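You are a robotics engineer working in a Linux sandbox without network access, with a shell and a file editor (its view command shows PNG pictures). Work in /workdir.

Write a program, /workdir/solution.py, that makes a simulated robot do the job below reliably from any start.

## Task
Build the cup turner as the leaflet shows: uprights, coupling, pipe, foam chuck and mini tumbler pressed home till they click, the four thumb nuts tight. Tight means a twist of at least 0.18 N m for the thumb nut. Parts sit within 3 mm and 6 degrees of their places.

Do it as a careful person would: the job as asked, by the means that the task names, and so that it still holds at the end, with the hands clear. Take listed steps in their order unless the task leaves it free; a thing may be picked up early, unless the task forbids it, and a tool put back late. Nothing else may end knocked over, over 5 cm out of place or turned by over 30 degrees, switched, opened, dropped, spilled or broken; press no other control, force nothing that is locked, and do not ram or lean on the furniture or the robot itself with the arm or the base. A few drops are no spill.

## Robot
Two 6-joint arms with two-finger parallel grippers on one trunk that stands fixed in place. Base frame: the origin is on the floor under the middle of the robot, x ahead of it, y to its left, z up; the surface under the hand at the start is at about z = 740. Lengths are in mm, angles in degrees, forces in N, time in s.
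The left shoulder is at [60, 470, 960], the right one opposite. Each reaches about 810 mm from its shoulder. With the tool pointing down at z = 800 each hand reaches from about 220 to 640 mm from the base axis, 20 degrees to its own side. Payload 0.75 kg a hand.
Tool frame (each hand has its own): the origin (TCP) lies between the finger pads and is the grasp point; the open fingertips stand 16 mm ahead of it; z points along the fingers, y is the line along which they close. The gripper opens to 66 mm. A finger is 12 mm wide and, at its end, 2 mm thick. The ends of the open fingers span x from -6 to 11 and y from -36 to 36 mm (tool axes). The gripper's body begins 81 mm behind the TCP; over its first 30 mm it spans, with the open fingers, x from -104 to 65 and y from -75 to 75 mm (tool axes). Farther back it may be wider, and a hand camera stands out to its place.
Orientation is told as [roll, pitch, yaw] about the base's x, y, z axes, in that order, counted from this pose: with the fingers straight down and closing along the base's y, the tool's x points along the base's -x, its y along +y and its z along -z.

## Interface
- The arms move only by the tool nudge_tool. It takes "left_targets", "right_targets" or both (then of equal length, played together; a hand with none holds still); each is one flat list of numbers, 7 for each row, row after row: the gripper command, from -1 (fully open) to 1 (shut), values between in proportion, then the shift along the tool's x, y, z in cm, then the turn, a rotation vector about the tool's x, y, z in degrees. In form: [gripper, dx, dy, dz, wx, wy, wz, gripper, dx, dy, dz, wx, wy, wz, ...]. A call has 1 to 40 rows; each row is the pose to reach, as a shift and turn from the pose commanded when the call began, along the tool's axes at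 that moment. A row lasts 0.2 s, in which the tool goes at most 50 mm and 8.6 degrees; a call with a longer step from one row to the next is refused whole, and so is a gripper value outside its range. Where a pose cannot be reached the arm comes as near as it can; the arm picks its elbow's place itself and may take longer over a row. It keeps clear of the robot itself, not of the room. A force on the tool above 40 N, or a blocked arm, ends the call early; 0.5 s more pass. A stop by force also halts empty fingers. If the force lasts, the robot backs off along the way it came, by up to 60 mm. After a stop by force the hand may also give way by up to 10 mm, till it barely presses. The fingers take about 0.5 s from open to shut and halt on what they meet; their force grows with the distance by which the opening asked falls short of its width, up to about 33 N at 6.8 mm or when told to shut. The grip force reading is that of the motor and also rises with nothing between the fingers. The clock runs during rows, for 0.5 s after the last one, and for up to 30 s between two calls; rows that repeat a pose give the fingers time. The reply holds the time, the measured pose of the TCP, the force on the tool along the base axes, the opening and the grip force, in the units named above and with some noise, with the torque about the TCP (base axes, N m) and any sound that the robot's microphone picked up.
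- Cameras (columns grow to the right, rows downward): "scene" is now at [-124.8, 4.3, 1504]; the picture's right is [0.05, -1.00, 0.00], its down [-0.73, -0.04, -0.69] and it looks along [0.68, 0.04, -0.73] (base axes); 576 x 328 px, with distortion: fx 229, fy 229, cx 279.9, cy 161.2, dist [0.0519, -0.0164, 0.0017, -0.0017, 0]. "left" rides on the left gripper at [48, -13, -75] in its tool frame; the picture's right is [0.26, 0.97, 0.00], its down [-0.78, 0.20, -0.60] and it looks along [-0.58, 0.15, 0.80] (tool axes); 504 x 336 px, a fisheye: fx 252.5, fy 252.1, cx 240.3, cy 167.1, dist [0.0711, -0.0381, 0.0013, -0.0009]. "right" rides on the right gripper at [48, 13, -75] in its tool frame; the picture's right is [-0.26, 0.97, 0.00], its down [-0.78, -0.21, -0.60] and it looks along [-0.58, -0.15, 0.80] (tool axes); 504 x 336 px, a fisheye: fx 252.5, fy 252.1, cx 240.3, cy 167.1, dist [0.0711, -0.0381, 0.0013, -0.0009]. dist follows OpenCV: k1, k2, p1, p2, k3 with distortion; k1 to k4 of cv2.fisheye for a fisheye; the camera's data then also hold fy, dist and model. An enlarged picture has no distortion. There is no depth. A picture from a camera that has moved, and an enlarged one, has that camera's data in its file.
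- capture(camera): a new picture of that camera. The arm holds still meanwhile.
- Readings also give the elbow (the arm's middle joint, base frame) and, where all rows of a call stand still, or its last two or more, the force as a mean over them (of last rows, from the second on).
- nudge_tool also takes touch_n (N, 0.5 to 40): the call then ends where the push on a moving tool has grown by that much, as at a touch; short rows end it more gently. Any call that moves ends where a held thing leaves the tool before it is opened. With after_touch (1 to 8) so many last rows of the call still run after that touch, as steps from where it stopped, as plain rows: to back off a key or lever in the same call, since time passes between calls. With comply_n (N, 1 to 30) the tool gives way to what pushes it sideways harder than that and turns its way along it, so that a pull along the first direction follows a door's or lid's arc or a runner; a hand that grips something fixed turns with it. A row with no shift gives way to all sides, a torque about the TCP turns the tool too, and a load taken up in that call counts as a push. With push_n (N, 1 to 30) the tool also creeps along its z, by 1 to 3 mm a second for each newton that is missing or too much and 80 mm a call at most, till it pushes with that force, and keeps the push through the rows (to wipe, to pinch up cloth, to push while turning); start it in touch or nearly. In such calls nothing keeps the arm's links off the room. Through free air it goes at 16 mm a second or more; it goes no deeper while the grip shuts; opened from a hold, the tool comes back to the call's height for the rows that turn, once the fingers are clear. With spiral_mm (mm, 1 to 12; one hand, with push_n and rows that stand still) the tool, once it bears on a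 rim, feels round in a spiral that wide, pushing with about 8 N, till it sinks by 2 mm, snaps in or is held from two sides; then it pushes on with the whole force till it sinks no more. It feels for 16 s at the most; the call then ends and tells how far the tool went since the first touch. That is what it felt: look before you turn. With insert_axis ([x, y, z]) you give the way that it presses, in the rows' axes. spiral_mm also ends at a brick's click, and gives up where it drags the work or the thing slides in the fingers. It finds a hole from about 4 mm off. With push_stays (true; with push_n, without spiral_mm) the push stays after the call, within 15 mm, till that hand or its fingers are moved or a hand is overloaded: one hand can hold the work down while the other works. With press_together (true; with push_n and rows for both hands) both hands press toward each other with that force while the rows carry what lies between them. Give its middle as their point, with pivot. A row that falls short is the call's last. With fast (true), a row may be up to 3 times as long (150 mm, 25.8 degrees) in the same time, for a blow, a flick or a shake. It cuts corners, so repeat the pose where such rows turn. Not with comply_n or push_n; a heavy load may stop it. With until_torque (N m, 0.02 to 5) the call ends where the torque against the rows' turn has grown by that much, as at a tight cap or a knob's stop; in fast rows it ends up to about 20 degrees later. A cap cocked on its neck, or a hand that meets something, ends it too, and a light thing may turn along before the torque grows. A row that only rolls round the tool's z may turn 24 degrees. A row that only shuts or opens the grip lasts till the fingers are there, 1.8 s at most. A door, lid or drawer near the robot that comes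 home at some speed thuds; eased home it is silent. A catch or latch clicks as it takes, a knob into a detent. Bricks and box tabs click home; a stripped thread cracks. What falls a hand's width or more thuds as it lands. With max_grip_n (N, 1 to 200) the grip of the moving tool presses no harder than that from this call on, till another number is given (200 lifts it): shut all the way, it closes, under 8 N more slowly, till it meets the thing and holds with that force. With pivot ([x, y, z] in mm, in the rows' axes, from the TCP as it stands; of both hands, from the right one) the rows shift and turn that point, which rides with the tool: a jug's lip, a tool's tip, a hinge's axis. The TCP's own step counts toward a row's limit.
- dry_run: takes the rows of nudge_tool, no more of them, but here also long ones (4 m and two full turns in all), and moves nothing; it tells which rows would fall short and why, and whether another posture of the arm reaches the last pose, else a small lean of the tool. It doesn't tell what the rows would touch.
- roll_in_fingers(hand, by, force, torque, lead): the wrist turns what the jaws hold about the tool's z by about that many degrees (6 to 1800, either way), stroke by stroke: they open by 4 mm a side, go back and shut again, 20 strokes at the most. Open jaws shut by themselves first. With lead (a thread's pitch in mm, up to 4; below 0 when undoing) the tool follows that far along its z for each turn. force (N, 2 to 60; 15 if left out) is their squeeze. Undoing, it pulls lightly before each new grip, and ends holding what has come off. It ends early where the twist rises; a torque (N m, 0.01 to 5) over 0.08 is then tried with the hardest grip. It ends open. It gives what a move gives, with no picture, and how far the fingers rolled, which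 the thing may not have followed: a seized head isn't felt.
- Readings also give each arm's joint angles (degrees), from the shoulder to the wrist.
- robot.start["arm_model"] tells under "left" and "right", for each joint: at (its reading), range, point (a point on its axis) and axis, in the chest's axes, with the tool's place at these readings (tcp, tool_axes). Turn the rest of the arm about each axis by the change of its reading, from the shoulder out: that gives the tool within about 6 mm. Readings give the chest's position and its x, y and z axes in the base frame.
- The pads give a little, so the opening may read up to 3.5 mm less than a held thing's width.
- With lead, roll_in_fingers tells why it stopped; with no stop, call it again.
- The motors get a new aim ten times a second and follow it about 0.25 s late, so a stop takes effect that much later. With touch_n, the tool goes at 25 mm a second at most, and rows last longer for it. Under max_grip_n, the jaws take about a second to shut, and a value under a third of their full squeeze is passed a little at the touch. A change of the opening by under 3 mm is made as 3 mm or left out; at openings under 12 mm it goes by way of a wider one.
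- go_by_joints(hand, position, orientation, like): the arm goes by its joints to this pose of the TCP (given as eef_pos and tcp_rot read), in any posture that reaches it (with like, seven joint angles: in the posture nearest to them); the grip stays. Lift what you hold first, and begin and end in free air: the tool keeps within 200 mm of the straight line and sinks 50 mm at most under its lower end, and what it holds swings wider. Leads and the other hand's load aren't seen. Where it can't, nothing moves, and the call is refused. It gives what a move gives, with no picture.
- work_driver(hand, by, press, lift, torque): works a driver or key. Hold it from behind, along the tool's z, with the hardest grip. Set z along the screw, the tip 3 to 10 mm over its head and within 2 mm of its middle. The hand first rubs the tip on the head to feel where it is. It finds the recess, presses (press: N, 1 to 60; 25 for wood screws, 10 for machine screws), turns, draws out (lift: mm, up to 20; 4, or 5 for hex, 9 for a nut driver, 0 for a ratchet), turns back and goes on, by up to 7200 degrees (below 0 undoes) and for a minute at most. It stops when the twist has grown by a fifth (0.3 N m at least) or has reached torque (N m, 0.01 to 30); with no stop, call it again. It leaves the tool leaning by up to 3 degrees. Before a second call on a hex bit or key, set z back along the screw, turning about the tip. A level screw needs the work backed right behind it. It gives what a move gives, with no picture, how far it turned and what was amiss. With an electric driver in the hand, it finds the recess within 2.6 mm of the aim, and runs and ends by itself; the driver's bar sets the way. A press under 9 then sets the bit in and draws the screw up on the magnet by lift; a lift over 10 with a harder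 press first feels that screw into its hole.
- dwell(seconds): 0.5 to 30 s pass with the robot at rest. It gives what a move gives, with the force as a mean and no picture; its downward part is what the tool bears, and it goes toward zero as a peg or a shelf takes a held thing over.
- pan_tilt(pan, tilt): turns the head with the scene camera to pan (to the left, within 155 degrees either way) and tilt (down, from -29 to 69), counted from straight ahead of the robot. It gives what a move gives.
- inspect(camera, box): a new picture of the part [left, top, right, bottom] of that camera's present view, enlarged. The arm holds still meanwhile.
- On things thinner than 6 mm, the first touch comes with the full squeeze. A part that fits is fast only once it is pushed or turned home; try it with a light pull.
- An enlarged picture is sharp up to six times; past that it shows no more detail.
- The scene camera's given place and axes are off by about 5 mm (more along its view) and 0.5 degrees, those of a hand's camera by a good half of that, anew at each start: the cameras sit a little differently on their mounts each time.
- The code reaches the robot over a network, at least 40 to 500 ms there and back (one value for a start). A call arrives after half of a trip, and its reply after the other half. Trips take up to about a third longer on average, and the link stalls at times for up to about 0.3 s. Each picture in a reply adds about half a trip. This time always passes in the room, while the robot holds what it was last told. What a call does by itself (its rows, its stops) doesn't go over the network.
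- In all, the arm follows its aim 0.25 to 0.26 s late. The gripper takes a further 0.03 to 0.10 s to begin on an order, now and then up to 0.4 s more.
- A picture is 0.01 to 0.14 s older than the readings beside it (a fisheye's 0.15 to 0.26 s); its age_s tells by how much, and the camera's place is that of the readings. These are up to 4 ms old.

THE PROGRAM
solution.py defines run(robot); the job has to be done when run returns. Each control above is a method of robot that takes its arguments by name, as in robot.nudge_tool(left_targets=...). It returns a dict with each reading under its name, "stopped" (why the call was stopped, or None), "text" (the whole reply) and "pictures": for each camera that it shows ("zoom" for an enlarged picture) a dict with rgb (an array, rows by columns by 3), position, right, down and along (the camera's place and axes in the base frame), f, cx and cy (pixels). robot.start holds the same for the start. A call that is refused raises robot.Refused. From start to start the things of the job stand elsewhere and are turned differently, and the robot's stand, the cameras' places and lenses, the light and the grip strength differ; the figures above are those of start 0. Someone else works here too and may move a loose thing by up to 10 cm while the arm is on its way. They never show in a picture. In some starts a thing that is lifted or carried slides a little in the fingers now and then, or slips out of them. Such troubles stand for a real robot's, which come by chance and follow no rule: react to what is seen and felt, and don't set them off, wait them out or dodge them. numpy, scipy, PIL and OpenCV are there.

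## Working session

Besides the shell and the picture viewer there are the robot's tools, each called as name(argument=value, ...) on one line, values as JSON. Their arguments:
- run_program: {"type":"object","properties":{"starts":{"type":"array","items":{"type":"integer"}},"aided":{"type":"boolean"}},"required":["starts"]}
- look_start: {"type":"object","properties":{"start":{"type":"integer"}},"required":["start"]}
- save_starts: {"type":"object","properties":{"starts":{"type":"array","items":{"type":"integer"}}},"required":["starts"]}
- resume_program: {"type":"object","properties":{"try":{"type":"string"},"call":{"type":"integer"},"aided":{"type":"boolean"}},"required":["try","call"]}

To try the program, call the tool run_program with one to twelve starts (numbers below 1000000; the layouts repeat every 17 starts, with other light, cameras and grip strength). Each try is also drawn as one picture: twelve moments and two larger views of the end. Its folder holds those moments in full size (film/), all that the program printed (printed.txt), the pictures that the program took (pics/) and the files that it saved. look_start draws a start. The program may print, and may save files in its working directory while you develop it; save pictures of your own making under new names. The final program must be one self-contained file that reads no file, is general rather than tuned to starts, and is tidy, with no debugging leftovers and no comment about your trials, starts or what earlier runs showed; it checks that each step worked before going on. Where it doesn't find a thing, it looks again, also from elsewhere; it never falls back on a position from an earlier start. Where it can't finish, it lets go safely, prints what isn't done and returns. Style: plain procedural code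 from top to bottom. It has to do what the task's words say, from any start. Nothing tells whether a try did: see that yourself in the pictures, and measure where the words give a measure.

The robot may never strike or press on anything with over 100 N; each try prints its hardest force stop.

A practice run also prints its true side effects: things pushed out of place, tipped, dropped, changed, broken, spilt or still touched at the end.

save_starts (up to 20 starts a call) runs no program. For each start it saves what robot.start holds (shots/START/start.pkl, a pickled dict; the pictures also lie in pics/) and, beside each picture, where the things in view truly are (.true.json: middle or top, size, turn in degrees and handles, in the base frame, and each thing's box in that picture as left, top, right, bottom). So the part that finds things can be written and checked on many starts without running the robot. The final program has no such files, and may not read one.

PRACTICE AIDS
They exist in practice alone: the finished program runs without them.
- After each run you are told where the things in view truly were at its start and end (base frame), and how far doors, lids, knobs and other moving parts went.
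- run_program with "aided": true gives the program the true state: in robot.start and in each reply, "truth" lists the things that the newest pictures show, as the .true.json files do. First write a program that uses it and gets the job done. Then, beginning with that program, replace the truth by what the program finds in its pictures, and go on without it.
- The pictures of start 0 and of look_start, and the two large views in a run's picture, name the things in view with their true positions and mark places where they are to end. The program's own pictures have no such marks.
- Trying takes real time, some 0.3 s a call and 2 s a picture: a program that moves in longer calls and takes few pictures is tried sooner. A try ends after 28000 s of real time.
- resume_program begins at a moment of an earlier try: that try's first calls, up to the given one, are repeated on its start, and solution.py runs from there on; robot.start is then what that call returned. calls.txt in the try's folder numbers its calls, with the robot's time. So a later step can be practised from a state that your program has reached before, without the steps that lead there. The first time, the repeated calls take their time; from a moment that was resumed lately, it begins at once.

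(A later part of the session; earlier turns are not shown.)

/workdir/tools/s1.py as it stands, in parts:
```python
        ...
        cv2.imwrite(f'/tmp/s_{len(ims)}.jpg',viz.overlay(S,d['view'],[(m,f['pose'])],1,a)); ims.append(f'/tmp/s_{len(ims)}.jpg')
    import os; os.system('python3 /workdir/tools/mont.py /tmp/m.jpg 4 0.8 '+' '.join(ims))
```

run_program(starts=[400,401,402,403,404,405,406,407,408,409,410,411])

```text
start 400: the program ran to its end; ended at 1863 s after 888 calls; force stops 0; side effects: none; picture: runs/058_start400/film.png
truly, at the start (base frame, mm): turner base middle [481.0, 89.0, 753.0], turned -15.0 degrees; motor clamp middle [428.0, 477.0, 764.0], turned -29.0 degrees; thick washer middle [323.0, 441.0, 760.0], turned 90.0 degrees; thick washer middle [323.0, 387.0, 760.0], turned 90.0 degrees; pipe clamp middle [415.0, 368.0, 760.0], turned -90.0 degrees; thick washer middle [323.0, 333.0, 760.0], turned 90.0 degrees; thick washer middle [323.0, 279.0, 760.0], turned 90.0 degrees; gear motor middle [535.0, 291.0, 777.0], turned 179.0 degrees; drip pan middle [424.0, -253.0, 758.0], turned -94.0 degrees; cord peg middle [416.0, -359.0, 786.0], turned 86.0 degrees; cord peg middle [414.0, -394.0, 786.0], turned 86.0 degrees; motor upright middle [535.0, 440.0, 823.0], turned -90.0 degrees; thumb nut middle [317.0, -182.0, 751.0], turned -63.0 degrees; thumb nut middle [313.0, -269.0, 753.0], turned 61.0 degrees; pipe upright middle [535.0, 368.0, 816.0], turned -90.0 degrees; thumb nut middle [303.0, -352.0, 754.0], turned -15.0 degrees
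truly, at the end (base frame, mm): turner base middle [293.0, 48.0, 753.0], turned -93.0 degrees; motor clamp middle [300.0, 172.0, 859.0], turned -93.0 degrees; thick washer middle [339.0, 170.0, 879.0], turned 87.0 degrees; thick washer middle [261.0, 175.0, 879.0], turned 87.0 degrees; pipe clamp middle [294.0, 56.0, 852.0], turned -93.0 degrees; thick washer middle [333.0, 53.0, 865.0], turned 117.0 degrees; thick washer middle [254.0, 58.0, 865.0], turned 88.0 degrees; gear motor middle [300.0, 163.0, 840.0], turned 178.0 degrees; drip pan middle [288.0, -37.0, 770.0], turned -94.0 degrees; cord peg middle [345.0, 111.0, 781.0], turned 175.0 degrees; cord peg middle [249.0, 116.0, 781.0], turned -154.0 degrees; motor upright middle [300.0, 172.0, 820.0], turned -93.0 degrees; thumb nut middle [340.0, 170.0, 888.0], turned -86.0 degrees; thumb nut middle [333.0, 53.0, 874.0], turned -79.0 degrees; pipe upright middle [293.0, 56.0, 813.0], turned -93.0 degrees; thumb nut middle [254.0, 58.0, 874.0], turned -88.0 degrees
Setback: the move was stopped: stopped in row 6 (left hand): the held thing left the tool; the commanded pose is now the measured one.
The cup turner is built.

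start 401: the program ran to its end; ended at 1826 s after 924 calls; force stops 0; side effects: none; picture: runs/058_start401/film.png
truly, at the start (base frame, mm): turner base middle [468.0, 58.0, 753.0], turned 163.0 degrees; motor clamp middle [431.0, 497.0, 767.0], turned -19.0 degrees; thick washer middle [323.0, 491.0, 760.0], turned 90.0 degrees; thick washer middle [323.0, 437.0, 760.0], turned 90.0 degrees; pipe clamp middle [415.0, 418.0, 760.0], turned -90.0 degrees; thick washer middle [323.0, 383.0, 760.0], turned 90.0 degrees; thick washer middle [323.0, 329.0, 760.0], turned 90.0 degrees; gear motor middle [535.0, 341.0, 777.0], turned 179.0 degrees; drip pan middle [399.0, -200.0, 758.0], turned -90.0 degrees; cord peg middle [400.0, -306.0, 786.0], turned 90.0 degrees; cord peg middle [400.0, -342.0, 786.0], turned 90.0 degrees; motor upright middle [594.0, 492.0, 823.0], turned 55.0 degrees; thumb nut middle [285.0, -179.0, 754.0], turned -41.0 degrees; thumb nut middle [361.0, -290.0, 757.0], turned 71.0 degrees; pipe upright middle [535.0, 418.0, 816.0], turned -90.0 degrees; thumb nut middle [291.0, -370.0, 749.0], turned -85.0 degrees
truly, at the end (base frame, mm): turner base middle [295.0, 60.0, 753.0], turned -91.0 degrees; motor clamp middle [295.0, 184.0, 859.0], turned -91.0 degrees; thick washer middle [335.0, 184.0, 879.0], turned 70.0 degrees; thick washer middle [256.0, 185.0, 879.0], turned 91.0 degrees; pipe clamp middle [296.0, 68.0, 852.0], turned -91.0 degrees; thick washer middle [335.0, 68.0, 865.0], turned 104.0 degrees; thick washer middle [255.0, 68.0, 865.0], turned 12.0 degrees; gear motor middle [296.0, 175.0, 841.0], turned -179.0 degrees; drip pan middle [293.0, -25.0, 770.0], turned -91.0 degrees; cord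 peg middle [343.0, 125.0, 781.0], turned 167.0 degrees; cord peg middle [247.0, 126.0, 781.0], turned -135.0 degrees; motor upright middle [296.0, 185.0, 820.0], turned 89.0 degrees; thumb nut middle [255.0, 68.0, 874.0], turned 141.0 degrees; thumb nut middle [336.0, 184.0, 888.0], turned 23.0 degrees; pipe upright middle [295.0, 68.0, 813.0], turned -91.0 degrees; thumb nut middle [335.0, 67.0, 874.0], turned 155.0 degrees
Setback: the base is not where it was.
Setback: no grip on the thumb nut leads to its place.
Setback: the thumb nut was missed by the fingers.
The cup turner is built.

start 402: the program ran to its end; ended at 1922 s after 946 calls; force stops 0; side effects: none; picture: runs/058_start402/film.png
truly, at the start (base frame, mm): turner base middle [578.0, 138.0, 753.0], turned 147.0 degrees; motor clamp middle [540.0, 575.0, 764.0], turned -20.0 degrees; thick washer middle [423.0, 541.0, 760.0], turned 90.0 degrees; thick washer middle [423.0, 487.0, 760.0], turned 90.0 degrees; pipe clamp middle [515.0, 468.0, 760.0], turned -90.0 degrees; thick washer middle [423.0, 433.0, 760.0], turned 90.0 degrees; thick washer middle [423.0, 379.0, 760.0], turned 90.0 degrees; gear motor middle [635.0, 391.0, 777.0], turned 179.0 degrees; drip pan middle [522.0, -167.0, 758.0], turned -105.0 degrees; cord peg middle [494.0, -269.0, 786.0], turned 75.0 degrees; cord peg middle [485.0, -304.0, 786.0], turned 75.0 degrees; motor upright middle [635.0, 540.0, 823.0], turned -90.0 degrees; thumb nut middle [465.0, -85.0, 757.0], turned -114.0 degrees; thumb nut middle [448.0, -171.0, 762.0], turned 75.0 degrees; pipe upright middle [635.0, 468.0, 816.0], turned -90.0 degrees; thumb nut middle [410.0, -212.0, 757.0], turned -85.0 degrees
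truly, at the end (base frame, mm): turner base middle [424.0, 135.0, 753.0], turned -90.0 degrees; motor clamp middle [424.0, 259.0, 859.0], turned -90.0 degrees; thick washer middle [463.0, 259.0, 879.0], turned 76.0 degrees; thick washer middle [383.0, 259.0, 879.0], turned 77.0 degrees; pipe clamp middle [424.0, 142.0, 852.0], turned -90.0 degrees; thick washer middle [463.0, 142.0, 865.0], turned 105.0 degrees; thick washer middle [384.0, 142.0, 865.0], turned 75.0 degrees; gear motor middle [423.0, 250.0, 840.0], turned -180.0 degrees; drip pan middle [425.0, 50.0, 770.0], turned -90.0 degrees; cord peg middle [471.0, 200.0, 781.0], turned -76.0 degrees; cord peg middle [375.0, 200.0, 781.0], turned -90.0 degrees; motor upright middle [423.0, 260.0, 820.0], turned -90.0 degrees; thumb nut middle [463.0, 260.0, 888.0], turned -147.0 degrees; thumb nut middle [383.0, 259.0, 888.0], turned 142.0 degrees; pipe upright middle [424.0, 143.0, 813.0], turned -90.0 degrees; thumb nut middle [464.0, 143.0, 874.0], turned -26.0 degrees
Setback: the left hand finds no place to press on.
Setback: the left hand finds no place to press on.
Setback: the left hand finds no place to press on.
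Setback: the left hand finds no place to press on.
Setback: the left hand finds no place to press on.
Setback: the left hand finds no place to press on.
Setback: the left hand finds no place to press on.
Setback: the left hand finds no place to press on.
Setback: the left hand finds no place to press on.
Setback: the left hand finds no place to press on.
Setback: the left hand finds no place to press on.
Setback: the left hand finds no place to press on.
Giving up, as it failed 12 times.
Not done: tumbler

start 403: the program ran to its end; ended at 1980 s after 884 calls; force stops 0; side effects: none; picture: runs/058_start403/film.png
truly, at the start (base frame, mm): turner base middle [502.0, 38.0, 753.0], turned -119.0 degrees; motor clamp middle [446.0, 462.0, 764.0], turned 41.0 degrees; thick washer middle [365.0, 428.0, 760.0], turned 93.0 degrees; thick washer middle [368.0, 374.0, 760.0], turned 93.0 degrees; pipe clamp middle [461.0, 361.0, 760.0], turned -87.0 degrees; thick washer middle [371.0, 320.0, 760.0], turned 93.0 degrees; thick washer middle [375.0, 266.0, 760.0], turned 93.0 degrees; gear motor middle [586.0, 291.0, 777.0], turned -177.0 degrees; drip pan middle [456.0, -262.0, 758.0], turned -99.0 degrees; cord peg middle [439.0, -367.0, 786.0], turned 81.0 degrees; cord peg middle [433.0, -403.0, 786.0], turned 81.0 degrees; motor upright middle [577.0, 440.0, 823.0], turned -87.0 degrees; thumb nut middle [390.0, -176.0, 749.0], turned -105.0 degrees; thumb nut middle [345.0, -250.0, 754.0], turned -110.0 degrees; pipe upright middle [581.0, 368.0, 816.0], turned -87.0 degrees; thumb nut middle [327.0, -418.0, 749.0], turned 70.0 degrees
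truly, at the end (base frame, mm): turner base middle [362.0, 54.0, 753.0], turned -89.0 degrees; motor clamp middle [360.0, 179.0, 859.0], turned -89.0 degrees; thick washer middle [401.0, 179.0, 879.0], turned 89.0 degrees; thick washer middle [321.0, 178.0, 879.0], turned 90.0 degrees; pipe clamp middle [361.0, 62.0, 852.0], turned -89.0 degrees; thick washer middle [402.0, 62.0, 865.0], turned 14.0 degrees; thick washer middle [321.0, 61.0, 865.0], turned 105.0 degrees; gear motor middle [360.0, 169.0, 840.0], turned -179.0 degrees; drip pan middle [361.0, -32.0, 770.0], turned -89.0 degrees; cord peg middle [408.0, 120.0, 781.0], turned -169.0 degrees; cord peg middle [313.0, 119.0, 781.0], turned 103.0 degrees; motor upright middle [360.0, 179.0, 820.0], turned -89.0 degrees; thumb nut middle [400.0, 179.0, 888.0], turned -141.0 degrees; thumb nut middle [402.0, 62.0, 874.0], turned 143.0 degrees; pipe upright middle [362.0, 62.0, 813.0], turned -90.0 degrees; thumb nut middle [320.0, 178.0, 888.0], turned -21.0 degrees
The cup turner is built.

start 404: the program ran to its end; ended at 1352 s after 640 calls; force stops 0; side effects: none; picture: runs/058_start404/film.png
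truly, at the start (base frame, mm): turner base middle [591.0, 186.0, 753.0], turned 148.0 degrees; motor clamp middle [576.0, 550.0, 767.0], turned -40.0 degrees; thick washer middle [473.0, 487.0, 760.0], turned 90.0 degrees; pipe clamp middle [565.0, 468.0, 760.0], turned -90.0 degrees; thick washer middle [473.0, 433.0, 760.0], turned 90.0 degrees; thick washer middle [473.0, 379.0, 760.0], turned 90.0 degrees; gear motor middle [685.0, 391.0, 777.0], turned 179.0 degrees; drip pan middle [550.0, -158.0, 758.0], turned -90.0 degrees; cord peg middle [551.0, -264.0, 786.0], turned 90.0 degrees; cord peg middle [551.0, -300.0, 786.0], turned 90.0 degrees; motor upright middle [685.0, 540.0, 823.0], turned -90.0 degrees; thumb nut middle [473.0, -58.0, 748.0], turned 154.0 degrees; thumb nut middle [410.0, -157.0, 748.0], turned 0.0 degrees; pipe upright middle [685.0, 468.0, 816.0], turned -90.0 degrees; thumb nut middle [481.0, -236.0, 762.0], turned 90.0 degrees; thumb nut middle [460.0, -286.0, 757.0], turned 151.0 degrees
truly, at the end (base frame, mm): turner base middle [464.0, 159.0, 753.0], turned -90.0 degrees; motor clamp middle [463.0, 284.0, 859.0], turned -89.0 degrees; thick washer middle [423.0, 284.0, 879.0], turned -153.0 degrees; pipe clamp middle [565.0, 468.0, 760.0], turned -90.0 degrees; gear motor middle [464.0, 274.0, 840.0], turned -180.0 degrees; drip pan middle [463.0, 73.0, 770.0], turned 90.0 degrees; cord peg middle [512.0, 225.0, 781.0], turned -147.0 degrees; cord peg middle [416.0, 225.0, 781.0], turned -165.0 degrees; motor upright middle [464.0, 284.0, 820.0], turned -90.0 degrees; thumb nut middle [423.0, 284.0, 888.0], turned -87.0 degrees; thumb nut middle [504.0, 284.0, 888.0], turned 38.0 degrees; pipe upright middle [464.0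, 167.0, 813.0], turned -90.0 degrees; thumb nut middle [481.0, -236.0, 762.0], turned 90.0 degrees; thumb nut middle [460.0, -286.0, 757.0], turned 151.0 degrees; brass coupling middle [565.0, 392.0, 770.0], turned 179.0 degrees; turner pipe middle [716.0, -205.0, 772.0], turned 0.0 degrees
Setback: the motor upright was not reached, as something is in the hand's way.
Setback: the fingers have lost the thumb nut.
Setback: the thumb nut is not home.
Setback: the fingers have lost the thumb nut.
Setback: the thumb nut is not home.
Setback: the thumb nut is not where it was.
Setback: the thumb nut is not where it was.
Setback: the thumb nut is not where it was.
Setback: the thumb nut is not where it was.
Setback: the thumb nut is not where it was.
Setback: the thumb nut is not where it was.
Setback: the thumb nut is not where it was.
Setback: no grip on the thumb nut leads to its place.
Giving up, as it failed 12 times.
Not done: thumb nut, coupling, pipe, pipe clamp, washer, washer, thumb nut, thumb nut, foam chuck, tumbler

start 405: the program ran to its end; ended at 1584 s after 822 calls; force stops 0; side effects: none; picture: runs/058_start405/film.png
truly, at the start (base frame, mm): turner base middle [562.0, -108.0, 753.0], turned -90.0 degrees; motor clamp middle [457.0, 385.0, 764.0], turned -141.0 degrees; thick washer middle [373.0, 341.0, 760.0], turned 90.0 degrees; thick washer middle [373.0, 287.0, 760.0], turned 90.0 degrees; pipe clamp middle [318.0, 304.0, 750.0], turned -1.0 degrees; thick washer middle [373.0, 233.0, 760.0], turned 90.0 degrees; gear motor middle [585.0, 191.0, 777.0], turned 179.0 degrees; drip pan middle [462.0, -365.0, 758.0], turned -92.0 degrees; cord peg middle [458.0, -471.0, 786.0], turned 88.0 degrees; cord peg middle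 [457.0, -507.0, 786.0], turned 88.0 degrees; motor upright middle [644.0, 353.0, 823.0], turned 11.0 degrees; thumb nut middle [363.0, -287.0, 749.0], turned -59.0 degrees; thumb nut middle [392.0, -385.0, 762.0], turned 88.0 degrees; pipe upright middle [585.0, 268.0, 816.0], turned -90.0 degrees; thumb nut middle [372.0, -443.0, 758.0], turned -134.0 degrees; thumb nut middle [373.0, -340.0, 757.0], turned -92.0 degrees
truly, at the end (base frame, mm): turner base middle [369.0, -58.0, 753.0], turned -88.0 degrees; motor clamp middle [363.0, 67.0, 859.0], turned 92.0 degrees; thick washer middle [403.0, 68.0, 879.0], turned 107.0 degrees; thick washer middle [325.0, 65.0, 879.0], turned 93.0 degrees; pipe clamp middle [369.0, -51.0, 852.0], turned 92.0 degrees; thick washer middle [408.0, -48.0, 865.0], turned -12.0 degrees; thick washer middle [329.0, -52.0, 865.0], turned 92.0 degrees; gear motor middle [364.0, 57.0, 840.0], turned -178.0 degrees; drip pan middle [372.0, -143.0, 770.0], turned -88.0 degrees; cord peg middle [414.0, 9.0, 781.0], turned 123.0 degrees; cord peg middle [319.0, 5.0, 781.0], turned 152.0 degrees; motor upright middle [364.0, 66.0, 820.0], turned 92.0 degrees; thumb nut middle [329.0, -52.0, 874.0], turned -80.0 degrees; thumb nut middle [324.0, 65.0, 888.0], turned 157.0 degrees; pipe upright middle [369.0, -50.0, 813.0], turned -88.0 degrees; thumb nut middle [409.0, -49.0, 874.0], turned -37.0 degrees
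Setback: the base is not where it was.
The cup turner is built.

start 406: the program ran to its end; ended at 1604 s after 864 calls; force stops 0; side effects: none; picture: runs/058_start406/film.png
truly, at the start (base frame, mm): turner base middle [449.0, 60.0, 753.0], turned 146.0 degrees; motor clamp middle [413.0, 488.0, 767.0], turned -89.0 degrees; thick washer middle [321.0, 487.0, 760.0], turned 91.0 degrees; thick washer middle [322.0, 433.0, 760.0], turned 91.0 degrees; pipe clamp middle [414.0, 416.0, 760.0], turned -89.0 degrees; thick washer middle [322.0, 379.0, 760.0], turned 91.0 degrees; thick washer middle [323.0, 325.0, 760.0], turned 91.0 degrees; gear motor middle [535.0, 341.0, 777.0], turned 180.0 degrees; drip pan middle [425.0, -206.0, 758.0], turned -89.0 degrees; cord peg middle [427.0, -312.0, 786.0], turned 91.0 degrees; cord peg middle [427.0, -348.0, 786.0], turned 91.0 degrees; motor upright middle [533.0, 490.0, 823.0], turned -89.0 degrees; thumb nut middle [355.0, -176.0, 762.0], turned 91.0 degrees; thumb nut middle [360.0, -132.0, 750.0], turned -104.0 degrees; pipe upright middle [534.0, 418.0, 816.0], turned -89.0 degrees; thumb nut middle [365.0, -328.0, 759.0], turned 162.0 degrees
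truly, at the end (base frame, mm): turner base middle [311.0, 89.0, 753.0], turned -89.0 degrees; motor clamp middle [310.0, 213.0, 859.0], turned -89.0 degrees; thick washer middle [349.0, 214.0, 879.0], turned 91.0 degrees; thick washer middle [271.0, 214.0, 879.0], turned 94.0 degrees; pipe clamp middle [311.0, 97.0, 852.0], turned -89.0 degrees; thick washer middle [351.0, 97.0, 865.0], turned 106.0 degrees; thick washer middle [272.0, 96.0, 865.0], turned 91.0 degrees; gear motor middle [310.0, 205.0, 840.0], turned -179.0 degrees; drip pan middle [313.0, 3.0, 770.0], turned -89.0 degrees; cord peg middle [358.0, 155.0, 781.0], turned -148.0 degrees; cord peg middle [263.0, 155.0, 781.0], turned 104.0 degrees; motor upright middle [310.0, 214.0, 820.0], turned -90.0 degrees; thumb nut middle [350.0, 214.0, 888.0], turned 40.0 degrees; thumb nut middle [270.0, 214.0, 888.0], turned -22.0 degrees; pipe upright middle [311.0, 97.0, 813.0], turned -89.0 degrees; thumb nut middle [271.0, 96.0, 874.0], turned 156.0 degrees
Setback: the cord peg did not go in.
The cup turner is built.

start 407: the program ran to its end; ended at 1546 s after 850 calls; force stops 0; side effects: none; picture: runs/058_start407/film.png
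truly, at the start (base frame, mm): turner base middle [451.0, -10.0, 753.0], turned -110.0 degrees; motor clamp middle [440.0, 431.0, 764.0], turned 11.0 degrees; thick washer middle [360.0, 384.0, 760.0], turned 95.0 degrees; thick washer middle [365.0, 330.0, 760.0], turned 95.0 degrees; pipe clamp middle [458.0, 319.0, 760.0], turned -85.0 degrees; thick washer middle [369.0, 276.0, 760.0], turned 95.0 degrees; thick washer middle [374.0, 223.0, 760.0], turned 95.0 degrees; gear motor middle [584.0, 252.0, 777.0], turned -176.0 degrees; drip pan middle [447.0, -300.0, 758.0], turned -90.0 degrees; cord peg middle [447.0, -406.0, 786.0], turned 90.0 degrees; cord peg middle [447.0, -442.0, 786.0], turned 90.0 degrees; motor upright middle [572.0, 400.0, 823.0], turned -85.0 degrees; thumb nut middle [347.0, -225.0, 749.0], turned -71.0 degrees; thumb nut middle [387.0, -284.0, 757.0], turned 117.0 degrees; pipe upright middle [578.0, 329.0, 816.0], turned -85.0 degrees; thumb nut middle [377.0, -377.0, 762.0], turned 90.0 degrees
truly, at the end (base frame, mm): turner base middle [351.0, -54.0, 753.0], turned -89.0 degrees; motor clamp middle [348.0, 71.0, 859.0], turned -89.0 degrees; thick washer middle [387.0, 72.0, 879.0], turned 106.0 degrees; thick washer middle [309.0, 71.0, 879.0], turned 93.0 degrees; pipe clamp middle [351.0, -46.0, 852.0], turned -88.0 degrees; thick washer middle [391.0, -44.0, 865.0], turned 136.0 degrees; thick washer middle [311.0, -47.0, 865.0], turned 92.0 degrees; gear motor middle [348.0, 62.0, 840.0], turned -178.0 degrees; drip pan middle [353.0, -140.0, 770.0], turned -88.0 degrees; cord peg middle [398.0, 14.0, 781.0], turned 180.0 degrees; cord peg middle [302.0, 11.0, 781.0], turned -163.0 degrees; motor upright middle [348.0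, 71.0, 820.0], turned -89.0 degrees; thumb nut middle [308.0, 71.0, 888.0], turned -139.0 degrees; thumb nut middle [388.0, 72.0, 888.0], turned 16.0 degrees; pipe upright middle [351.0, -46.0, 813.0], turned -89.0 degrees; thumb nut middle [391.0, -45.0, 874.0], turned 19.0 degrees
The cup turner is built.

start 408: the program ran to its end; ended at 1729 s after 868 calls; force stops 0; side effects: none; picture: runs/058_start408/film.png
truly, at the start (base frame, mm): turner base middle [481.0, 73.0, 753.0], turned -114.0 degrees; motor clamp middle [389.0, 530.0, 764.0], turned -31.0 degrees; thick washer middle [307.0, 497.0, 760.0], turned 91.0 degrees; thick washer middle [308.0, 443.0, 760.0], turned 91.0 degrees; pipe clamp middle [401.0, 426.0, 760.0], turned -89.0 degrees; thick washer middle [310.0, 389.0, 760.0], turned 91.0 degrees; thick washer middle [311.0, 335.0, 760.0], turned 91.0 degrees; gear motor middle [523.0, 352.0, 777.0], turned -180.0 degrees; drip pan middle [406.0, -211.0, 758.0], turned -95.0 degrees; cord peg middle [397.0, -317.0, 786.0], turned 85.0 degrees; cord peg middle [393.0, -353.0, 786.0], turned 85.0 degrees; motor upright middle [519.0, 501.0, 823.0], turned -89.0 degrees; thumb nut middle [340.0, -174.0, 762.0], turned 85.0 degrees; thumb nut middle [306.0, -130.0, 749.0], turned 86.0 degrees; pipe upright middle [521.0, 429.0, 816.0], turned -89.0 degrees; thumb nut middle [330.0, -282.0, 762.0], turned 85.0 degrees
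truly, at the end (base frame, mm): turner base middle [298.0, 96.0, 753.0], turned -91.0 degrees; motor clamp middle [300.0, 222.0, 859.0], turned -92.0 degrees; thick washer middle [340.0, 221.0, 879.0], turned 88.0 degrees; thick washer middle [260.0, 222.0, 879.0], turned 88.0 degrees; pipe clamp middle [297.0, 104.0, 852.0], turned -92.0 degrees; thick washer middle [337.0, 103.0, 865.0], turned 103.0 degrees; thick washer middle [258.0, 105.0, 865.0], turned 88.0 degrees; gear motor middle [300.0, 212.0, 841.0], turned -180.0 degrees; drip pan middle [296.0, -7.0, 773.0], turned -91.0 degrees; cord peg middle [347.0, 161.0, 781.0], turned -164.0 degrees; cord peg middle [251.0, 163.0, 781.0], turned 44.0 degrees; motor upright middle [300.0, 221.0, 820.0], turned -91.0 degrees; thumb nut middle [340.0, 220.0, 888.0], turned 100.0 degrees; thumb nut middle [260.0, 222.0, 888.0], turned 34.0 degrees; pipe upright middle [298.0, 104.0, 813.0], turned -91.0 degrees; thumb nut middle [338.0, 103.0, 874.0], turned 18.0 degrees
Setback: the base is not where it was.
Setback: the base is not where it was.
The cup turner is built.

start 409: the program ran to its end; ended at 1512 s after 836 calls; force stops 0; side effects: none; picture: runs/058_start409/film.png
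truly, at the start (base frame, mm): turner base middle [459.0, 58.0, 753.0], turned 15.0 degrees; motor clamp middle [415.0, 490.0, 767.0], turned -90.0 degrees; thick washer middle [323.0, 491.0, 760.0], turned 90.0 degrees; thick washer middle [323.0, 437.0, 760.0], turned 90.0 degrees; pipe clamp middle [415.0, 418.0, 760.0], turned -90.0 degrees; thick washer middle [323.0, 383.0, 760.0], turned 90.0 degrees; thick washer middle [323.0, 329.0, 760.0], turned 90.0 degrees; gear motor middle [535.0, 341.0, 777.0], turned 179.0 degrees; drip pan middle [387.0, -209.0, 758.0], turned -87.0 degrees; cord peg middle [393.0, -315.0, 786.0], turned 93.0 degrees; cord peg middle [396.0, -351.0, 786.0], turned 93.0 degrees; motor upright middle [535.0, 490.0, 823.0], turned -90.0 degrees; thumb nut middle [309.0, -161.0, 757.0], turned 130.0 degrees; thumb nut middle [307.0, -220.0, 757.0], turned -91.0 degrees; pipe upright middle [535.0, 418.0, 816.0], turned -90.0 degrees; thumb nut middle [322.0, -290.0, 762.0], turned 93.0 degrees
truly, at the end (base frame, mm): turner base middle [310.0, 59.0, 753.0], turned -89.0 degrees; motor clamp middle [308.0, 184.0, 859.0], turned -90.0 degrees; thick washer middle [347.0, 184.0, 879.0], turned 90.0 degrees; thick washer middle [267.0, 183.0, 879.0], turned 70.0 degrees; pipe clamp middle [311.0, 66.0, 852.0], turned -89.0 degrees; thick washer middle [350.0, 67.0, 865.0], turned 108.0 degrees; thick washer middle [271.0, 65.0, 865.0], turned 17.0 degrees; gear motor middle [307.0, 174.0, 841.0], turned -3.0 degrees; drip pan middle [312.0, -27.0, 770.0], turned -89.0 degrees; cord peg middle [357.0, 125.0, 781.0], turned -178.0 degrees; cord peg middle [261.0, 124.0, 781.0], turned -164.0 degrees; motor upright middle [307.0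, 184.0, 820.0], turned -89.0 degrees; thumb nut middle [347.0, 184.0, 888.0], turned 154.0 degrees; thumb nut middle [267.0, 183.0, 888.0], turned -83.0 degrees; pipe upright middle [310.0, 67.0, 813.0], turned -89.0 degrees; thumb nut middle [350.0, 67.0, 874.0], turned 38.0 degrees
Setback: the motor clamp was not reached, as something is in the hand's way.
Setback: something is in the hand's way.
The cup turner is built.

start 410: the program ran to its end; ended at 1609 s after 787 calls; force stops 0; side effects: none; picture: runs/058_start410/film.png
truly, at the start (base frame, mm): turner base middle [455.0, 74.0, 753.0], turned 14.0 degrees; motor clamp middle [393.0, 483.0, 767.0], turned -86.0 degrees; thick washer middle [302.0, 478.0, 760.0], turned 94.0 degrees; thick washer middle [305.0, 424.0, 760.0], turned 94.0 degrees; pipe clamp middle [398.0, 412.0, 760.0], turned -86.0 degrees; thick washer middle [309.0, 370.0, 760.0], turned 94.0 degrees; thick washer middle [313.0, 316.0, 760.0], turned 94.0 degrees; gear motor middle [524.0, 343.0, 777.0], turned -177.0 degrees; drip pan middle [397.0, -200.0, 758.0], turned -90.0 degrees; cord peg middle [397.0, -306.0, 786.0], turned 90.0 degrees; cord peg middle [397.0, -342.0, 786.0], turned 90.0 degrees; motor upright middle [513.0, 492.0, 823.0], turned -86.0 degrees; thumb nut middle [327.0, -169.0, 762.0], turned 90.0 degrees; thumb nut middle [335.0, -234.0, 759.0], turned -80.0 degrees; pipe upright middle [518.0, 420.0, 816.0], turned -86.0 degrees; thumb nut middle [327.0, -277.0, 762.0], turned 90.0 degrees
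truly, at the end (base frame, mm): turner base middle [303.0, 68.0, 753.0], turned -92.0 degrees; motor clamp middle [309.0, 192.0, 859.0], turned -92.0 degrees; thick washer middle [348.0, 191.0, 879.0], turned 87.0 degrees; thick washer middle [269.0, 194.0, 879.0], turned 91.0 degrees; pipe clamp middle [303.0, 76.0, 852.0], turned -92.0 degrees; thick washer middle [343.0, 74.0, 865.0], turned 119.0 degrees; thick washer middle [264.0, 78.0, 865.0], turned 105.0 degrees; gear motor middle [308.0, 183.0, 841.0], turned -4.0 degrees; drip pan middle [299.0, -18.0, 770.0], turned -92.0 degrees; cord peg middle [354.0, 132.0, 781.0], turned 178.0 degrees; cord peg middle [258.0, 136.0, 781.0], turned -167.0 degrees; motor upright middle [309.0, 193.0, 820.0], turned -92.0 degrees; thumb nut middle [349.0, 191.0, 888.0], turned 103.0 degrees; thumb nut middle [269.0, 194.0, 888.0], turned -148.0 degrees; pipe upright middle [304.0, 76.0, 813.0], turned -92.0 degrees; thumb nut middle [344.0, 74.0, 874.0], turned 34.0 degrees
Setback: the base is not where it was.
The cup turner is built.

start 411: the program ran to its end; ended at 1669 s after 847 calls; force stops 0; side effects: none; picture: runs/058_start411/film.png
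truly, at the start (base frame, mm): turner base middle [449.0, -3.0, 753.0], turned -13.0 degrees; motor clamp middle [415.0, 440.0, 767.0], turned -90.0 degrees; thick washer middle [323.0, 441.0, 760.0], turned 90.0 degrees; thick washer middle [323.0, 387.0, 760.0], turned 90.0 degrees; pipe clamp middle [418.0, 389.0, 760.0], turned -96.0 degrees; thick washer middle [323.0, 333.0, 760.0], turned 90.0 degrees; thick washer middle [323.0, 279.0, 760.0], turned 90.0 degrees; gear motor middle [535.0, 291.0, 777.0], turned 179.0 degrees; drip pan middle [397.0, -265.0, 758.0], turned -91.0 degrees; cord peg middle [395.0, -371.0, 786.0], turned 89.0 degrees; cord peg middle [394.0, -407.0, 786.0], turned 89.0 degrees; motor upright middle [535.0, 440.0, 823.0], turned -90.0 degrees; thumb nut middle [328.0, -232.0, 762.0], turned 89.0 degrees; thumb nut middle [327.0, -286.0, 762.0], turned 89.0 degrees; pipe upright middle [535.0, 368.0, 816.0], turned -90.0 degrees; thumb nut middle [342.0, -374.0, 757.0], turned -37.0 degrees
truly, at the end (base frame, mm): turner base middle [303.0, 10.0, 753.0], turned -91.0 degrees; motor clamp middle [306.0, 134.0, 859.0], turned -92.0 degrees; thick washer middle [346.0, 133.0, 879.0], turned 88.0 degrees; thick washer middle [267.0, 136.0, 879.0], turned 92.0 degrees; pipe clamp middle [304.0, 18.0, 852.0], turned -91.0 degrees; thick washer middle [343.0, 17.0, 865.0], turned -9.0 degrees; thick washer middle [264.0, 19.0, 865.0], turned 25.0 degrees; gear motor middle [306.0, 125.0, 840.0], turned -2.0 degrees; drip pan middle [301.0, -75.0, 770.0], turned -92.0 degrees; cord peg middle [353.0, 75.0, 781.0], turned 103.0 degrees; cord peg middle [257.0, 77.0, 781.0], turned 88.0 degrees; motor upright middle [306.0, 135.0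, 820.0], turned -91.0 degrees; thumb nut middle [346.0, 134.0, 888.0], turned 32.0 degrees; thumb nut middle [266.0, 136.0, 888.0], turned 151.0 degrees; pipe upright middle [303.0, 18.0, 813.0], turned -91.0 degrees; thumb nut middle [343.0, 17.0, 874.0], turned 32.0 degrees
Setback: the move was stopped: stopped in row 10 (left hand): the held thing left the tool; the commanded pose is now the measured one.
Setback: no grip on the thumb nut leads to its place.
Setback: no grip on the thumb nut leads to its place.
The cup turner is built.
```

```bash
cd /workdir; ls runs/058_start408/pics | wc -l; ls runs/058_start408/film; ls runs/058_start408/pics | head -5; cat > /tmp/f3.py <<'E'
import cv2,numpy as np,glob,sys
ims=[]
for f in sorted(glob.glob(f'/workdir/runs/{sys.argv[1]}/film/*'))[3:]:
    im=cv2.imread(f); h,w=im.shape[:2]
    c=cv2.resize(im[int(h*.38):int(h*.72),int(w*.3):int(w*.7)],(520,252),interpolation=cv2.INTER_CUBIC)
    cv2.putText(c,f.split('/')[-1],(3,16),0,0.6,(0,255,255),2); ims.append(c)
cv2.imwrite('/tmp/m.jpg',np.vstack([np.hstack(ims[i:i+3]) for i in range(0,9,3)]))
E
python /tmp/f3.py 058_start408; cat src/k_base.py; tail -42 runs/058_start402/calls.txt | tr '\n' ';'
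```

```text
356
00_0s.png
01_52s.png
02_103s.png
03_170s.png
04_289s.png
05_404s.png
06_620s.png
07_808s.png
08_996s.png
09_1225s.png
10_1433s.png
11_1729s.png
000_left.json
000_left.png
000_right.json
000_right.png
000_scene.json


# ---------------------------------------------------------------- moving the base to where both hands reach it

# Distances from a shoulder that are easy and just possible for fitting a part, and the cost of handing it over.
REACHES = {"thumb nut": (535, 570, 1), "washer": (550, 615, 20), "cord peg": (570, 720, 3), "pipe": (570, 700, 3)}
SLIDING_COST = 5.0
BASE_RIM = np.array([(x, y, 5.0) for x in np.linspace(-160, 160, 23) for y in np.linspace(-65, 65, 9) if abs(x) == 160 or abs(y) == 65])


def on_table(x, y, angle):
    x, y, angle = np.broadcast_arrays(x, y, angle)
    return pose(spin(Z, angle), np.stack([x, y, np.full(x.shape, world["table"])], -1))


def crowding(places):
    """How much the base would be in the way of other things at each of some places; loose parts matter less than the rest,
    but need room for the fingers. Its pan end had better not stand out over the table's edge."""
    things, rim = standing_things(the("base"), *mounted()), apply(places, BASE_RIM)
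    fixed = [thing for thing in things if thing["kind"] in ("leaflet", *TRAYS)]
    zones = ((4, 12, fixed), (1, 12, things), (0.3, 40, standing_things(the("base"), *mounted(), *fixed)))
    return (sum(weight * (room - gaps(rim, 0, some, room, False).min(-1)) for weight, room, some in zones)
            + np.maximum(TRUNK_FRONT - 5 - rim[..., 0].min(-1), 0) + 0.03 * np.maximum(world["front"] - apply(places, 160 * X)[..., 0], 0))


def reach_cost(seat, places):
    """How awkward a seat is to reach with the base at each of some places, for the hand beside the part's tray or the other one."""
    kind = seat["kind"]
    easy, farthest, handover = REACHES.get(kind, (560, 680, 20))
    costs = []
    for hand in HANDS:
        away = norm((apply(places @ seat["place"], MODELS[kind]["middle"] * (kind != "pipe" or hand == "right")) - SHOULDERS[hand])[:, :2])
        costs.append(7 * (np.maximum(away - easy, 0) / (farthest - easy)) ** 2 + 20 * (away > farthest)
                     + handover * all(kind != stocked for stocked, _ in TRAYS[hand + " tray"]))
    shunned = [20 * (norm(places[:, :2, 3] - spot) < 20) for spot in seat["shunned"]]
    return np.min(costs, 0) + np.sum(shunned, 0)


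def station(seats):
    """Where the base is best for the first of the seats still to fill, given that sliding it is an effort too.
    It stands across the robot, with its motor end on the left."""
    x, y = np.array(list(itertools.product(world["front"] + np.arange(62, 140, 8), np.arange(-200, 300, 6)))).T
    places = np.r_[[the("base")["pose"]], on_table(x, y, -90)]
    crowded = crowding(places)
    drawbacks = 0.1 * crowded + 20 * (crowded > 35)
    drawbacks[0] = min(drawbacks[0], 0.3) + 50 * (abs(wrapped(heading(places[0]) + 90)) > 8 or places[0, 0, 3] < world["front"] + 50)
    total = np.zeros(len(places))
    for seat in reversed(seats):
        total = reach_cost(seat, places) + drawbacks + 0.002 * places[:, 0, 3] + np.minimum(total, total.min() + SLIDING_COST)
    return places[np.argmin(total + SLIDING_COST * (np.arange(len(places)) > 0))]


def base_route(goal):
    """Places that lead the base to its goal: it slides, turns where there is room, and slides again."""
    start = the("base")["pose"]
    angle = wrapped(heading(goal) - heading(start))
    ends = np.array([[*start[:2, 3], heading(start)], [*goal[:2, 3], heading(start)]])
    routes = []
    for by in (angle, angle - 360 * np.sign(angle)):
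        last = ends[1] + [0, 0, by]
        routes.append([ends[0], last])
        for x, y in itertools.product(goal[0, 3] + np.arange(0, 151, 50), goal[1, 3] + np.arange(-90, 91, 30)):
            routes.append([ends[0], [x, y, ends[0, 2]], [x, y, last[2]], last])
    paths = [np.vstack([np.linspace(a, b, int(norm(np.subtract(b, a) * [1, 1, 2]) / 12) + 2) for a, b in itertools.pairwise(route)]) for route in routes]
    stretch = [np.maximum(np.min([norm(path[:, :2] - shoulder[:2]) for shoulder in SHOULDERS.values()], 0) - 510, 0) for path in paths]
    costs = [len(path) + crowding(on_table(*path.T)).sum() + beyond[1:] @ np.abs(np.diff(path[:, 2])) / 400 for path, beyond in zip(paths, stretch)]
    return on_table(*paths[np.argmin(costs)].T)


def base_grips():
    """Grips on the walls of the base's mortises, on the uprights that stand in it and on the clamps that are screwed to them."""
    nuts = sum(part["kind"] == "thumb nut" for part in mounted())
    fast = ["motor upright", "pipe upright"] + ["motor clamp", "pipe clamp"][:nuts // 2]
    return GRIPS["base"] + [dict(grip, tool=part["on base"] @ grip["tool"]) for part in mounted() if part["kind"] in fast
                            for grip in GRIPS[part["kind"]] if grip["firm"]]


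def reachable_count(hand, tools):
    """How many of the tool poses, from the first on, an arm can pass through in one go."""
    q = joints_for(hand, tools)
    fine = (joint_room(q) > 2) & np.r_[True, np.abs(np.diff(q, axis=0)).max(1) < 25]
    fine &= arm_gaps(hand, q, 40, standing_things(the("base"), *mounted()), None, 6).min(1) > 3
    return np.argmin(np.r_[fine, False])


def move_base(seats):
    """Brings the base to its station, grip by grip, or as near as it will come. While it is light it is carried, later it is slid."""
    base, away = the("base"), np.inf
    lift = shift(0, 0, 15 if len(mounted()) < 4 else 4)
    if base["lost"]:
        raise Setback("the base was not found")
    for attempt in range(10):
        put(base, level(base["pose"]))
        goal = station(seats)
        before, away = away, norm(step_between(base["pose"], goal, np.zeros(3)) * [1, 1, 1, 2, 2, 2])
        if away < 7 + attempt or before - 3 < away < 25:
            return
        for hand in HANDS:
            put_away(hand)
        route, grips, options = base_route(goal), base_grips(), []
        tools = np.array([grip["tool"] for grip in grips])
        for hand in HANDS:
            costs = tool_costs(hand, base["pose"] @ tools, grips, np.zeros(3), standing_things(base))
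            options += [(cost + grip["cost"] - 30 * reachable_count(hand, lift @ route @ grip["tool"]) / len(route), hand, grip)
                        for cost, grip in zip(costs, grips) if np.isfinite(cost)]
        if not options:
            return
        _, hand, grip = min(options, key=lambda option: option[0])
        make_room(hand)
        take(hand, base, grip, base["pose"] @ grip["tool"], np.zeros(3))
        if arms[hand]["held"]:
            tools = route @ inverse(base["in hand"])
            tools = tools[:max(reachable_count(hand, lift @ tools), 1)]
            glide(hand, lift @ tool_pose(hand), 40, False)
            follow(hand, np.vstack([joints(hand), joints_for(hand, lift @ tools[1:])]), 100, False)
            glide(hand, tools[-1], 30, False)
            let_go(hand)
            look_at(hand, base)
    raise Setback("the base could not be brought within reach")
905 1836.3 s inspect;906 1840.1 s nudge_tool;907 1840.3 s inspect;908 1842.7 s nudge_tool;909 1843.8 s nudge_tool;910 1847.3 s nudge_tool;911 1850.5 s nudge_tool;912 1850.7 s inspect;913 1855.0 s nudge_tool;914 1855.4 s inspect;915 1859.5 s nudge_tool;916 1859.7 s inspect;917 1862.1 s nudge_tool;918 1863.3 s nudge_tool;919 1866.8 s nudge_tool;920 1869.8 s nudge_tool;921 1870.0 s inspect;922 1874.0 s nudge_tool;923 1874.3 s inspect;924 1877.8 s nudge_tool;925 1878.0 s inspect;926 1880.3 s nudge_tool;927 1881.5 s nudge_tool;928 1885.0 s nudge_tool;929 1888.2 s nudge_tool;930 1888.4 s inspect;931 1892.2 s nudge_tool;932 1892.4 s inspect;933 1895.9 s nudge_tool;934 1896.1 s inspect;935 1898.5 s nudge_tool;936 1899.6 s nudge_tool;937 1903.1 s nudge_tool;938 1906.1 s nudge_tool;939 1906.3 s inspect;940 1910.4 s nudge_tool;941 1910.6 s inspect;942 1914.5 s nudge_tool;943 1914.6 s inspect;944 1917.0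 s nudge_tool;945 1918.1 s nudge_tool;946 1921.6 s nudge_tool;
```

View /tmp/m.jpg

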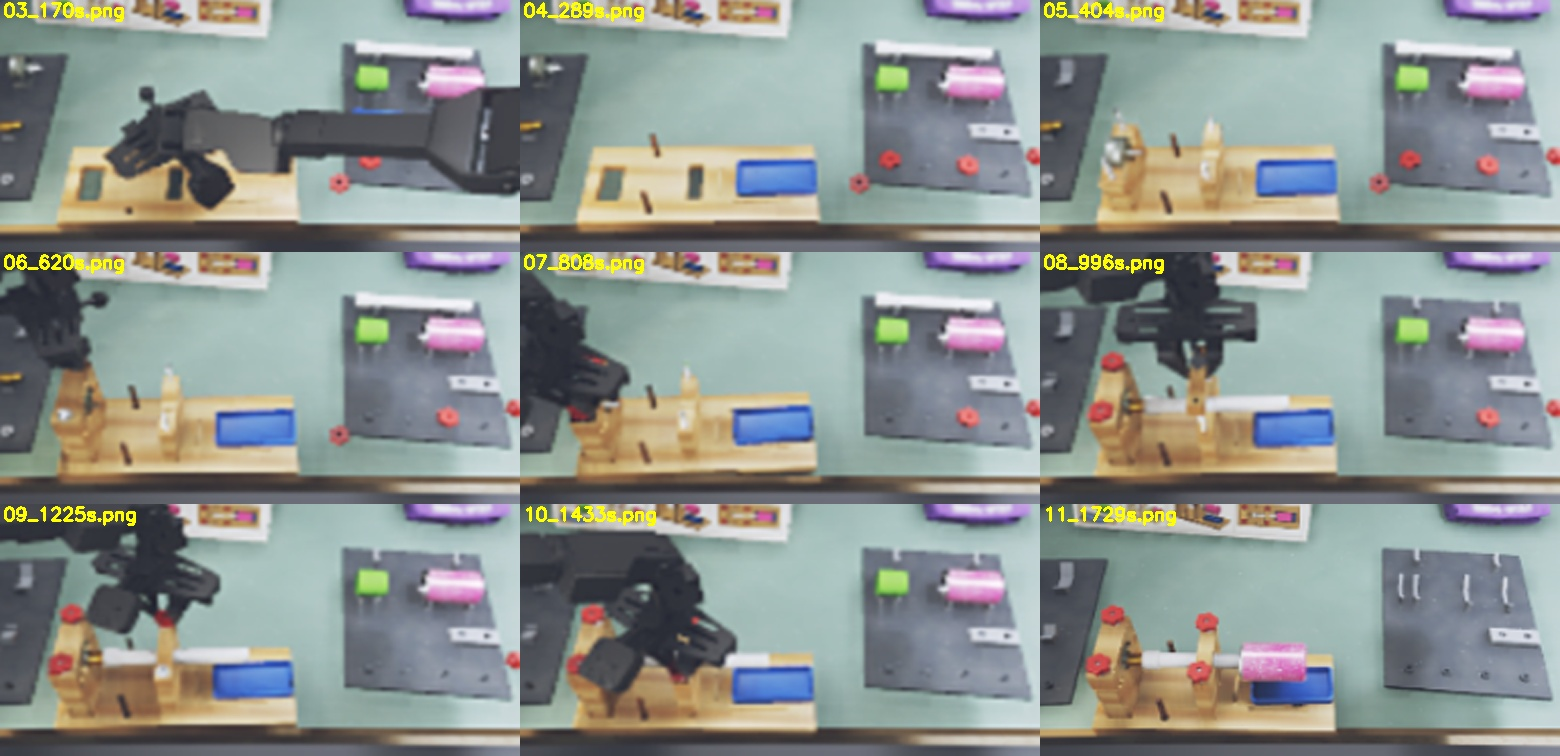

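View /workdir/runs/058_start402/film.png

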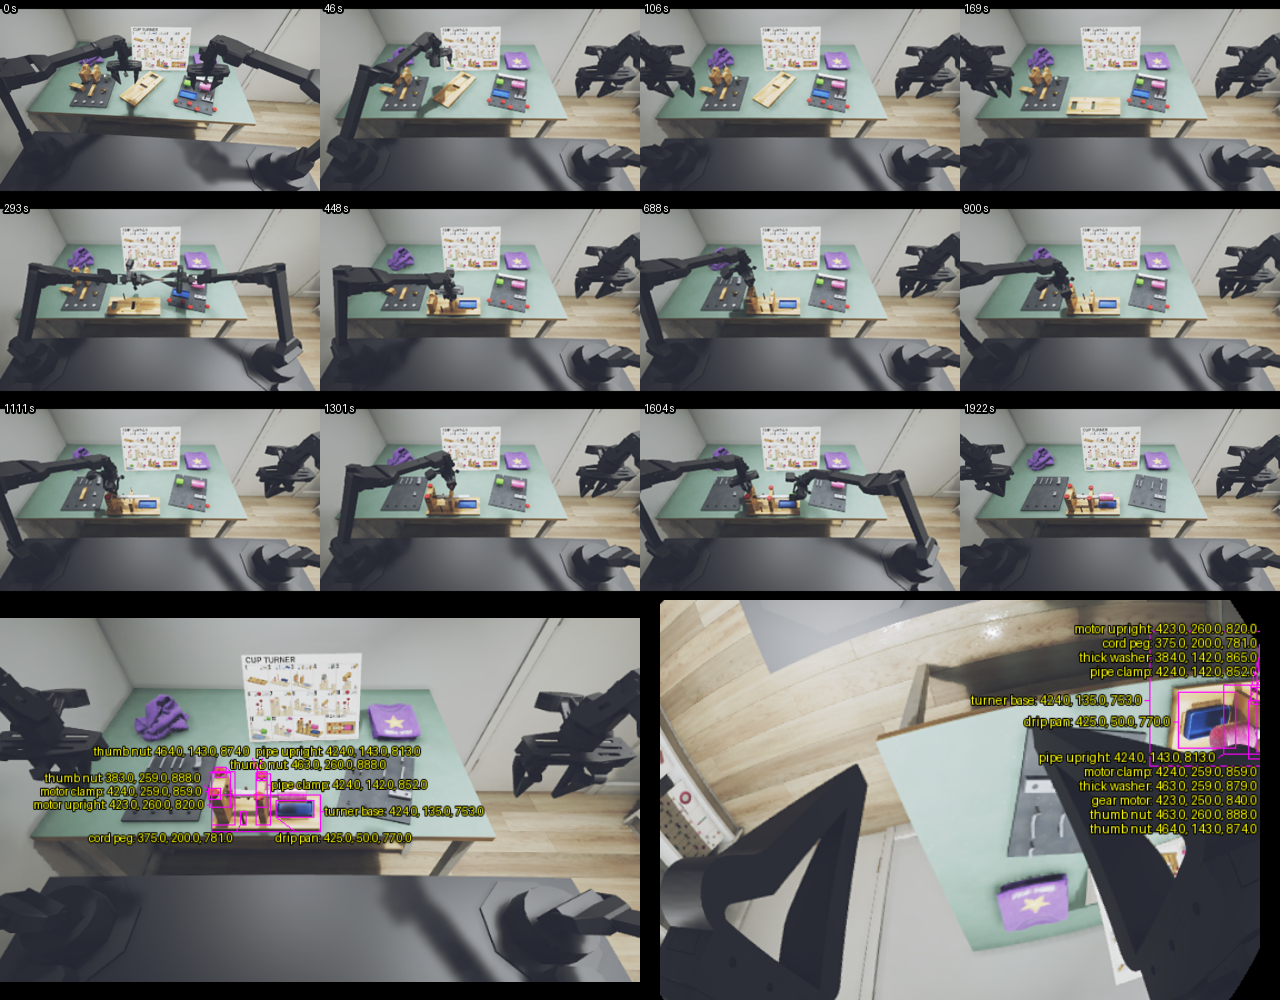

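```bash
cd /workdir; cat > /tmp/f4.py <<'E'
import cv2,numpy as np,glob,sys,re
run,t0,t1,step,out=sys.argv[1],float(sys.argv[2]),float(sys.argv[3]),int(sys.argv[4]),sys.argv[5]
calls=[l.split() for l in open(f'/workdir/runs/{run}/calls.txt') if re.match(r'\d+ ',l)]
T={int(c[0]):float(c[1]) for c in calls}
fs=sorted(f for f in glob.glob(f'/workdir/runs/{run}/pics/*.png') if not f.split('/')[-1].startswith('000'))
shots=[c for c in calls if c[3] in('inspect','capture')]
print(len(fs),len(shots),[f.split('/')[-1] for f in fs[:3]])
ims=[]
for f,c in zip(fs,shots):
    if t0<=float(c[1])<=t1:
        im=cv2.resize(cv2.imread(f),(300,260)); cv2.putText(im,f"{f.split('/')[-1][:3]} c{c[0]} {c[1]}",(3,16),0,0.55,(0,255,255),2); ims.append(im)
ims=ims[::step][:30]; ims+=[np.zeros_like(ims[0])]*(-len(ims)%6)
cv2.imwrite(out,np.vstack([np.hstack(ims[i:i+6]) for i in range(0,len(ims),6)]))
E
python /tmp/f4.py 058_start408 215 330 1 /tmp/m.jpg; python /tmp/f4.py 058_start404 780 1120 1 /tmp/m2.jpg; awk '$2>780 && $2<1120' runs/058_start404/calls.txt | awk '{printf "%s %s %s;",$1,$2,substr($4,1,1)}' | cut -c1-2500
```

```text
175 175 ['005_scene.png', '006_zoom.png', '007_zoom.png']
181 181 ['005_scene.png', '006_zoom.png', '007_zoom.png']
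387 781.4 n;388 782.6 n;389 784.2 n;390 785.5 n;391 786.7 n;392 787.9 n;393 789.2 n;394 791.0 n;395 801.2 n;396 806.3 n;397 806.5 i;398 809.0 n;399 810.3 n;400 811.5 n;401 812.8 n;402 814.4 n;403 815.6 n;404 817.5 n;405 819.5 n;406 819.6 i;407 821.8 n;408 823.0 n;409 824.6 n;410 825.9 n;411 827.1 n;412 828.4 n;413 830.2 n;414 834.5 n;415 834.7 i;416 837.7 n;417 839.1 n;418 839.3 i;419 841.7 n;420 843.0 n;421 844.2 n;422 845.3 n;423 846.3 n;424 847.3 n;425 849.4 n;426 850.4 n;427 854.2 n;428 855.9 n;429 859.5 n;430 860.5 n;431 864.4 n;432 866.0 n;433 869.6 n;434 870.7 n;435 874.5 n;436 876.1 n;437 879.8 n;438 880.8 n;439 884.6 n;440 886.3 n;441 889.9 n;442 890.9 n;443 894.8 n;444 896.2 n;445 897.8 n;446 901.5 n;447 902.5 n;448 906.5 n;449 908.2 n;450 911.8 n;451 912.8 n;452 916.7 n;453 918.3 n;454 921.9 n;455 923.0 n;456 926.8 n;457 928.0 n;458 929.7 n;459 931.3 n;460 932.3 n;461 933.3 n;462 934.6 n;463 936.2 n;464 937.7 n;465 939.2 n;466 940.4 n;467 941.5 n;468 942.7 n;469 944.5 n;470 944.6 i;471 952.5 n;472 956.1 n;473 956.2 i;474 965.6 n;475 966.8 n;476 968.0 n;477 969.9 n;478 971.1 n;479 973.1 n;480 978.2 n;481 978.4 i;482 984.6 n;483 985.8 n;484 987.0 n;485 988.7 n;486 990.3 n;487 992.2 n;488 997.0 n;489 1000.9 n;490 1001.0 i;491 1008.2 n;492 1009.9 n;493 1011.1 n;494 1012.3 n;495 1013.6 n;496 1014.8 n;497 1016.1 n;498 1017.3 n;499 1018.5 n;500 1019.8 n;501 1021.0 n;502 1022.3 n;503 1024.2 n;504 1028.7 n;505 1028.8 i;506 1036.4 n;507 1037.8 n;508 1039.1 n;509 1039.2 i;510 1045.3 n;511 1046.6 n;512 1047.6 n;513 1049.2 n;514 1052.1 n;515 1053.1 n;516 1057.0 n;517 1058.6 n;518 1062.2 n;519 1063.3 n;520 1064.5 n;521 1066.3 n;522 1067.4 n;523 1073.4 n;524 1076.0 n;525 1076.1 i;526 1078.5 n;527 1079.5 n;528 1082.0 n;529 1085.9 n;530 1086.0 i;531 1092.8 n;532 1094.5 n;533 1095.7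 n;534 1096.6 i;535 1102.7 n;536 1104.3 n;537 1106.7 n;538 1107.8 n;539 1111.6 n;540 1113.2 n;541 1115.1 n;
```

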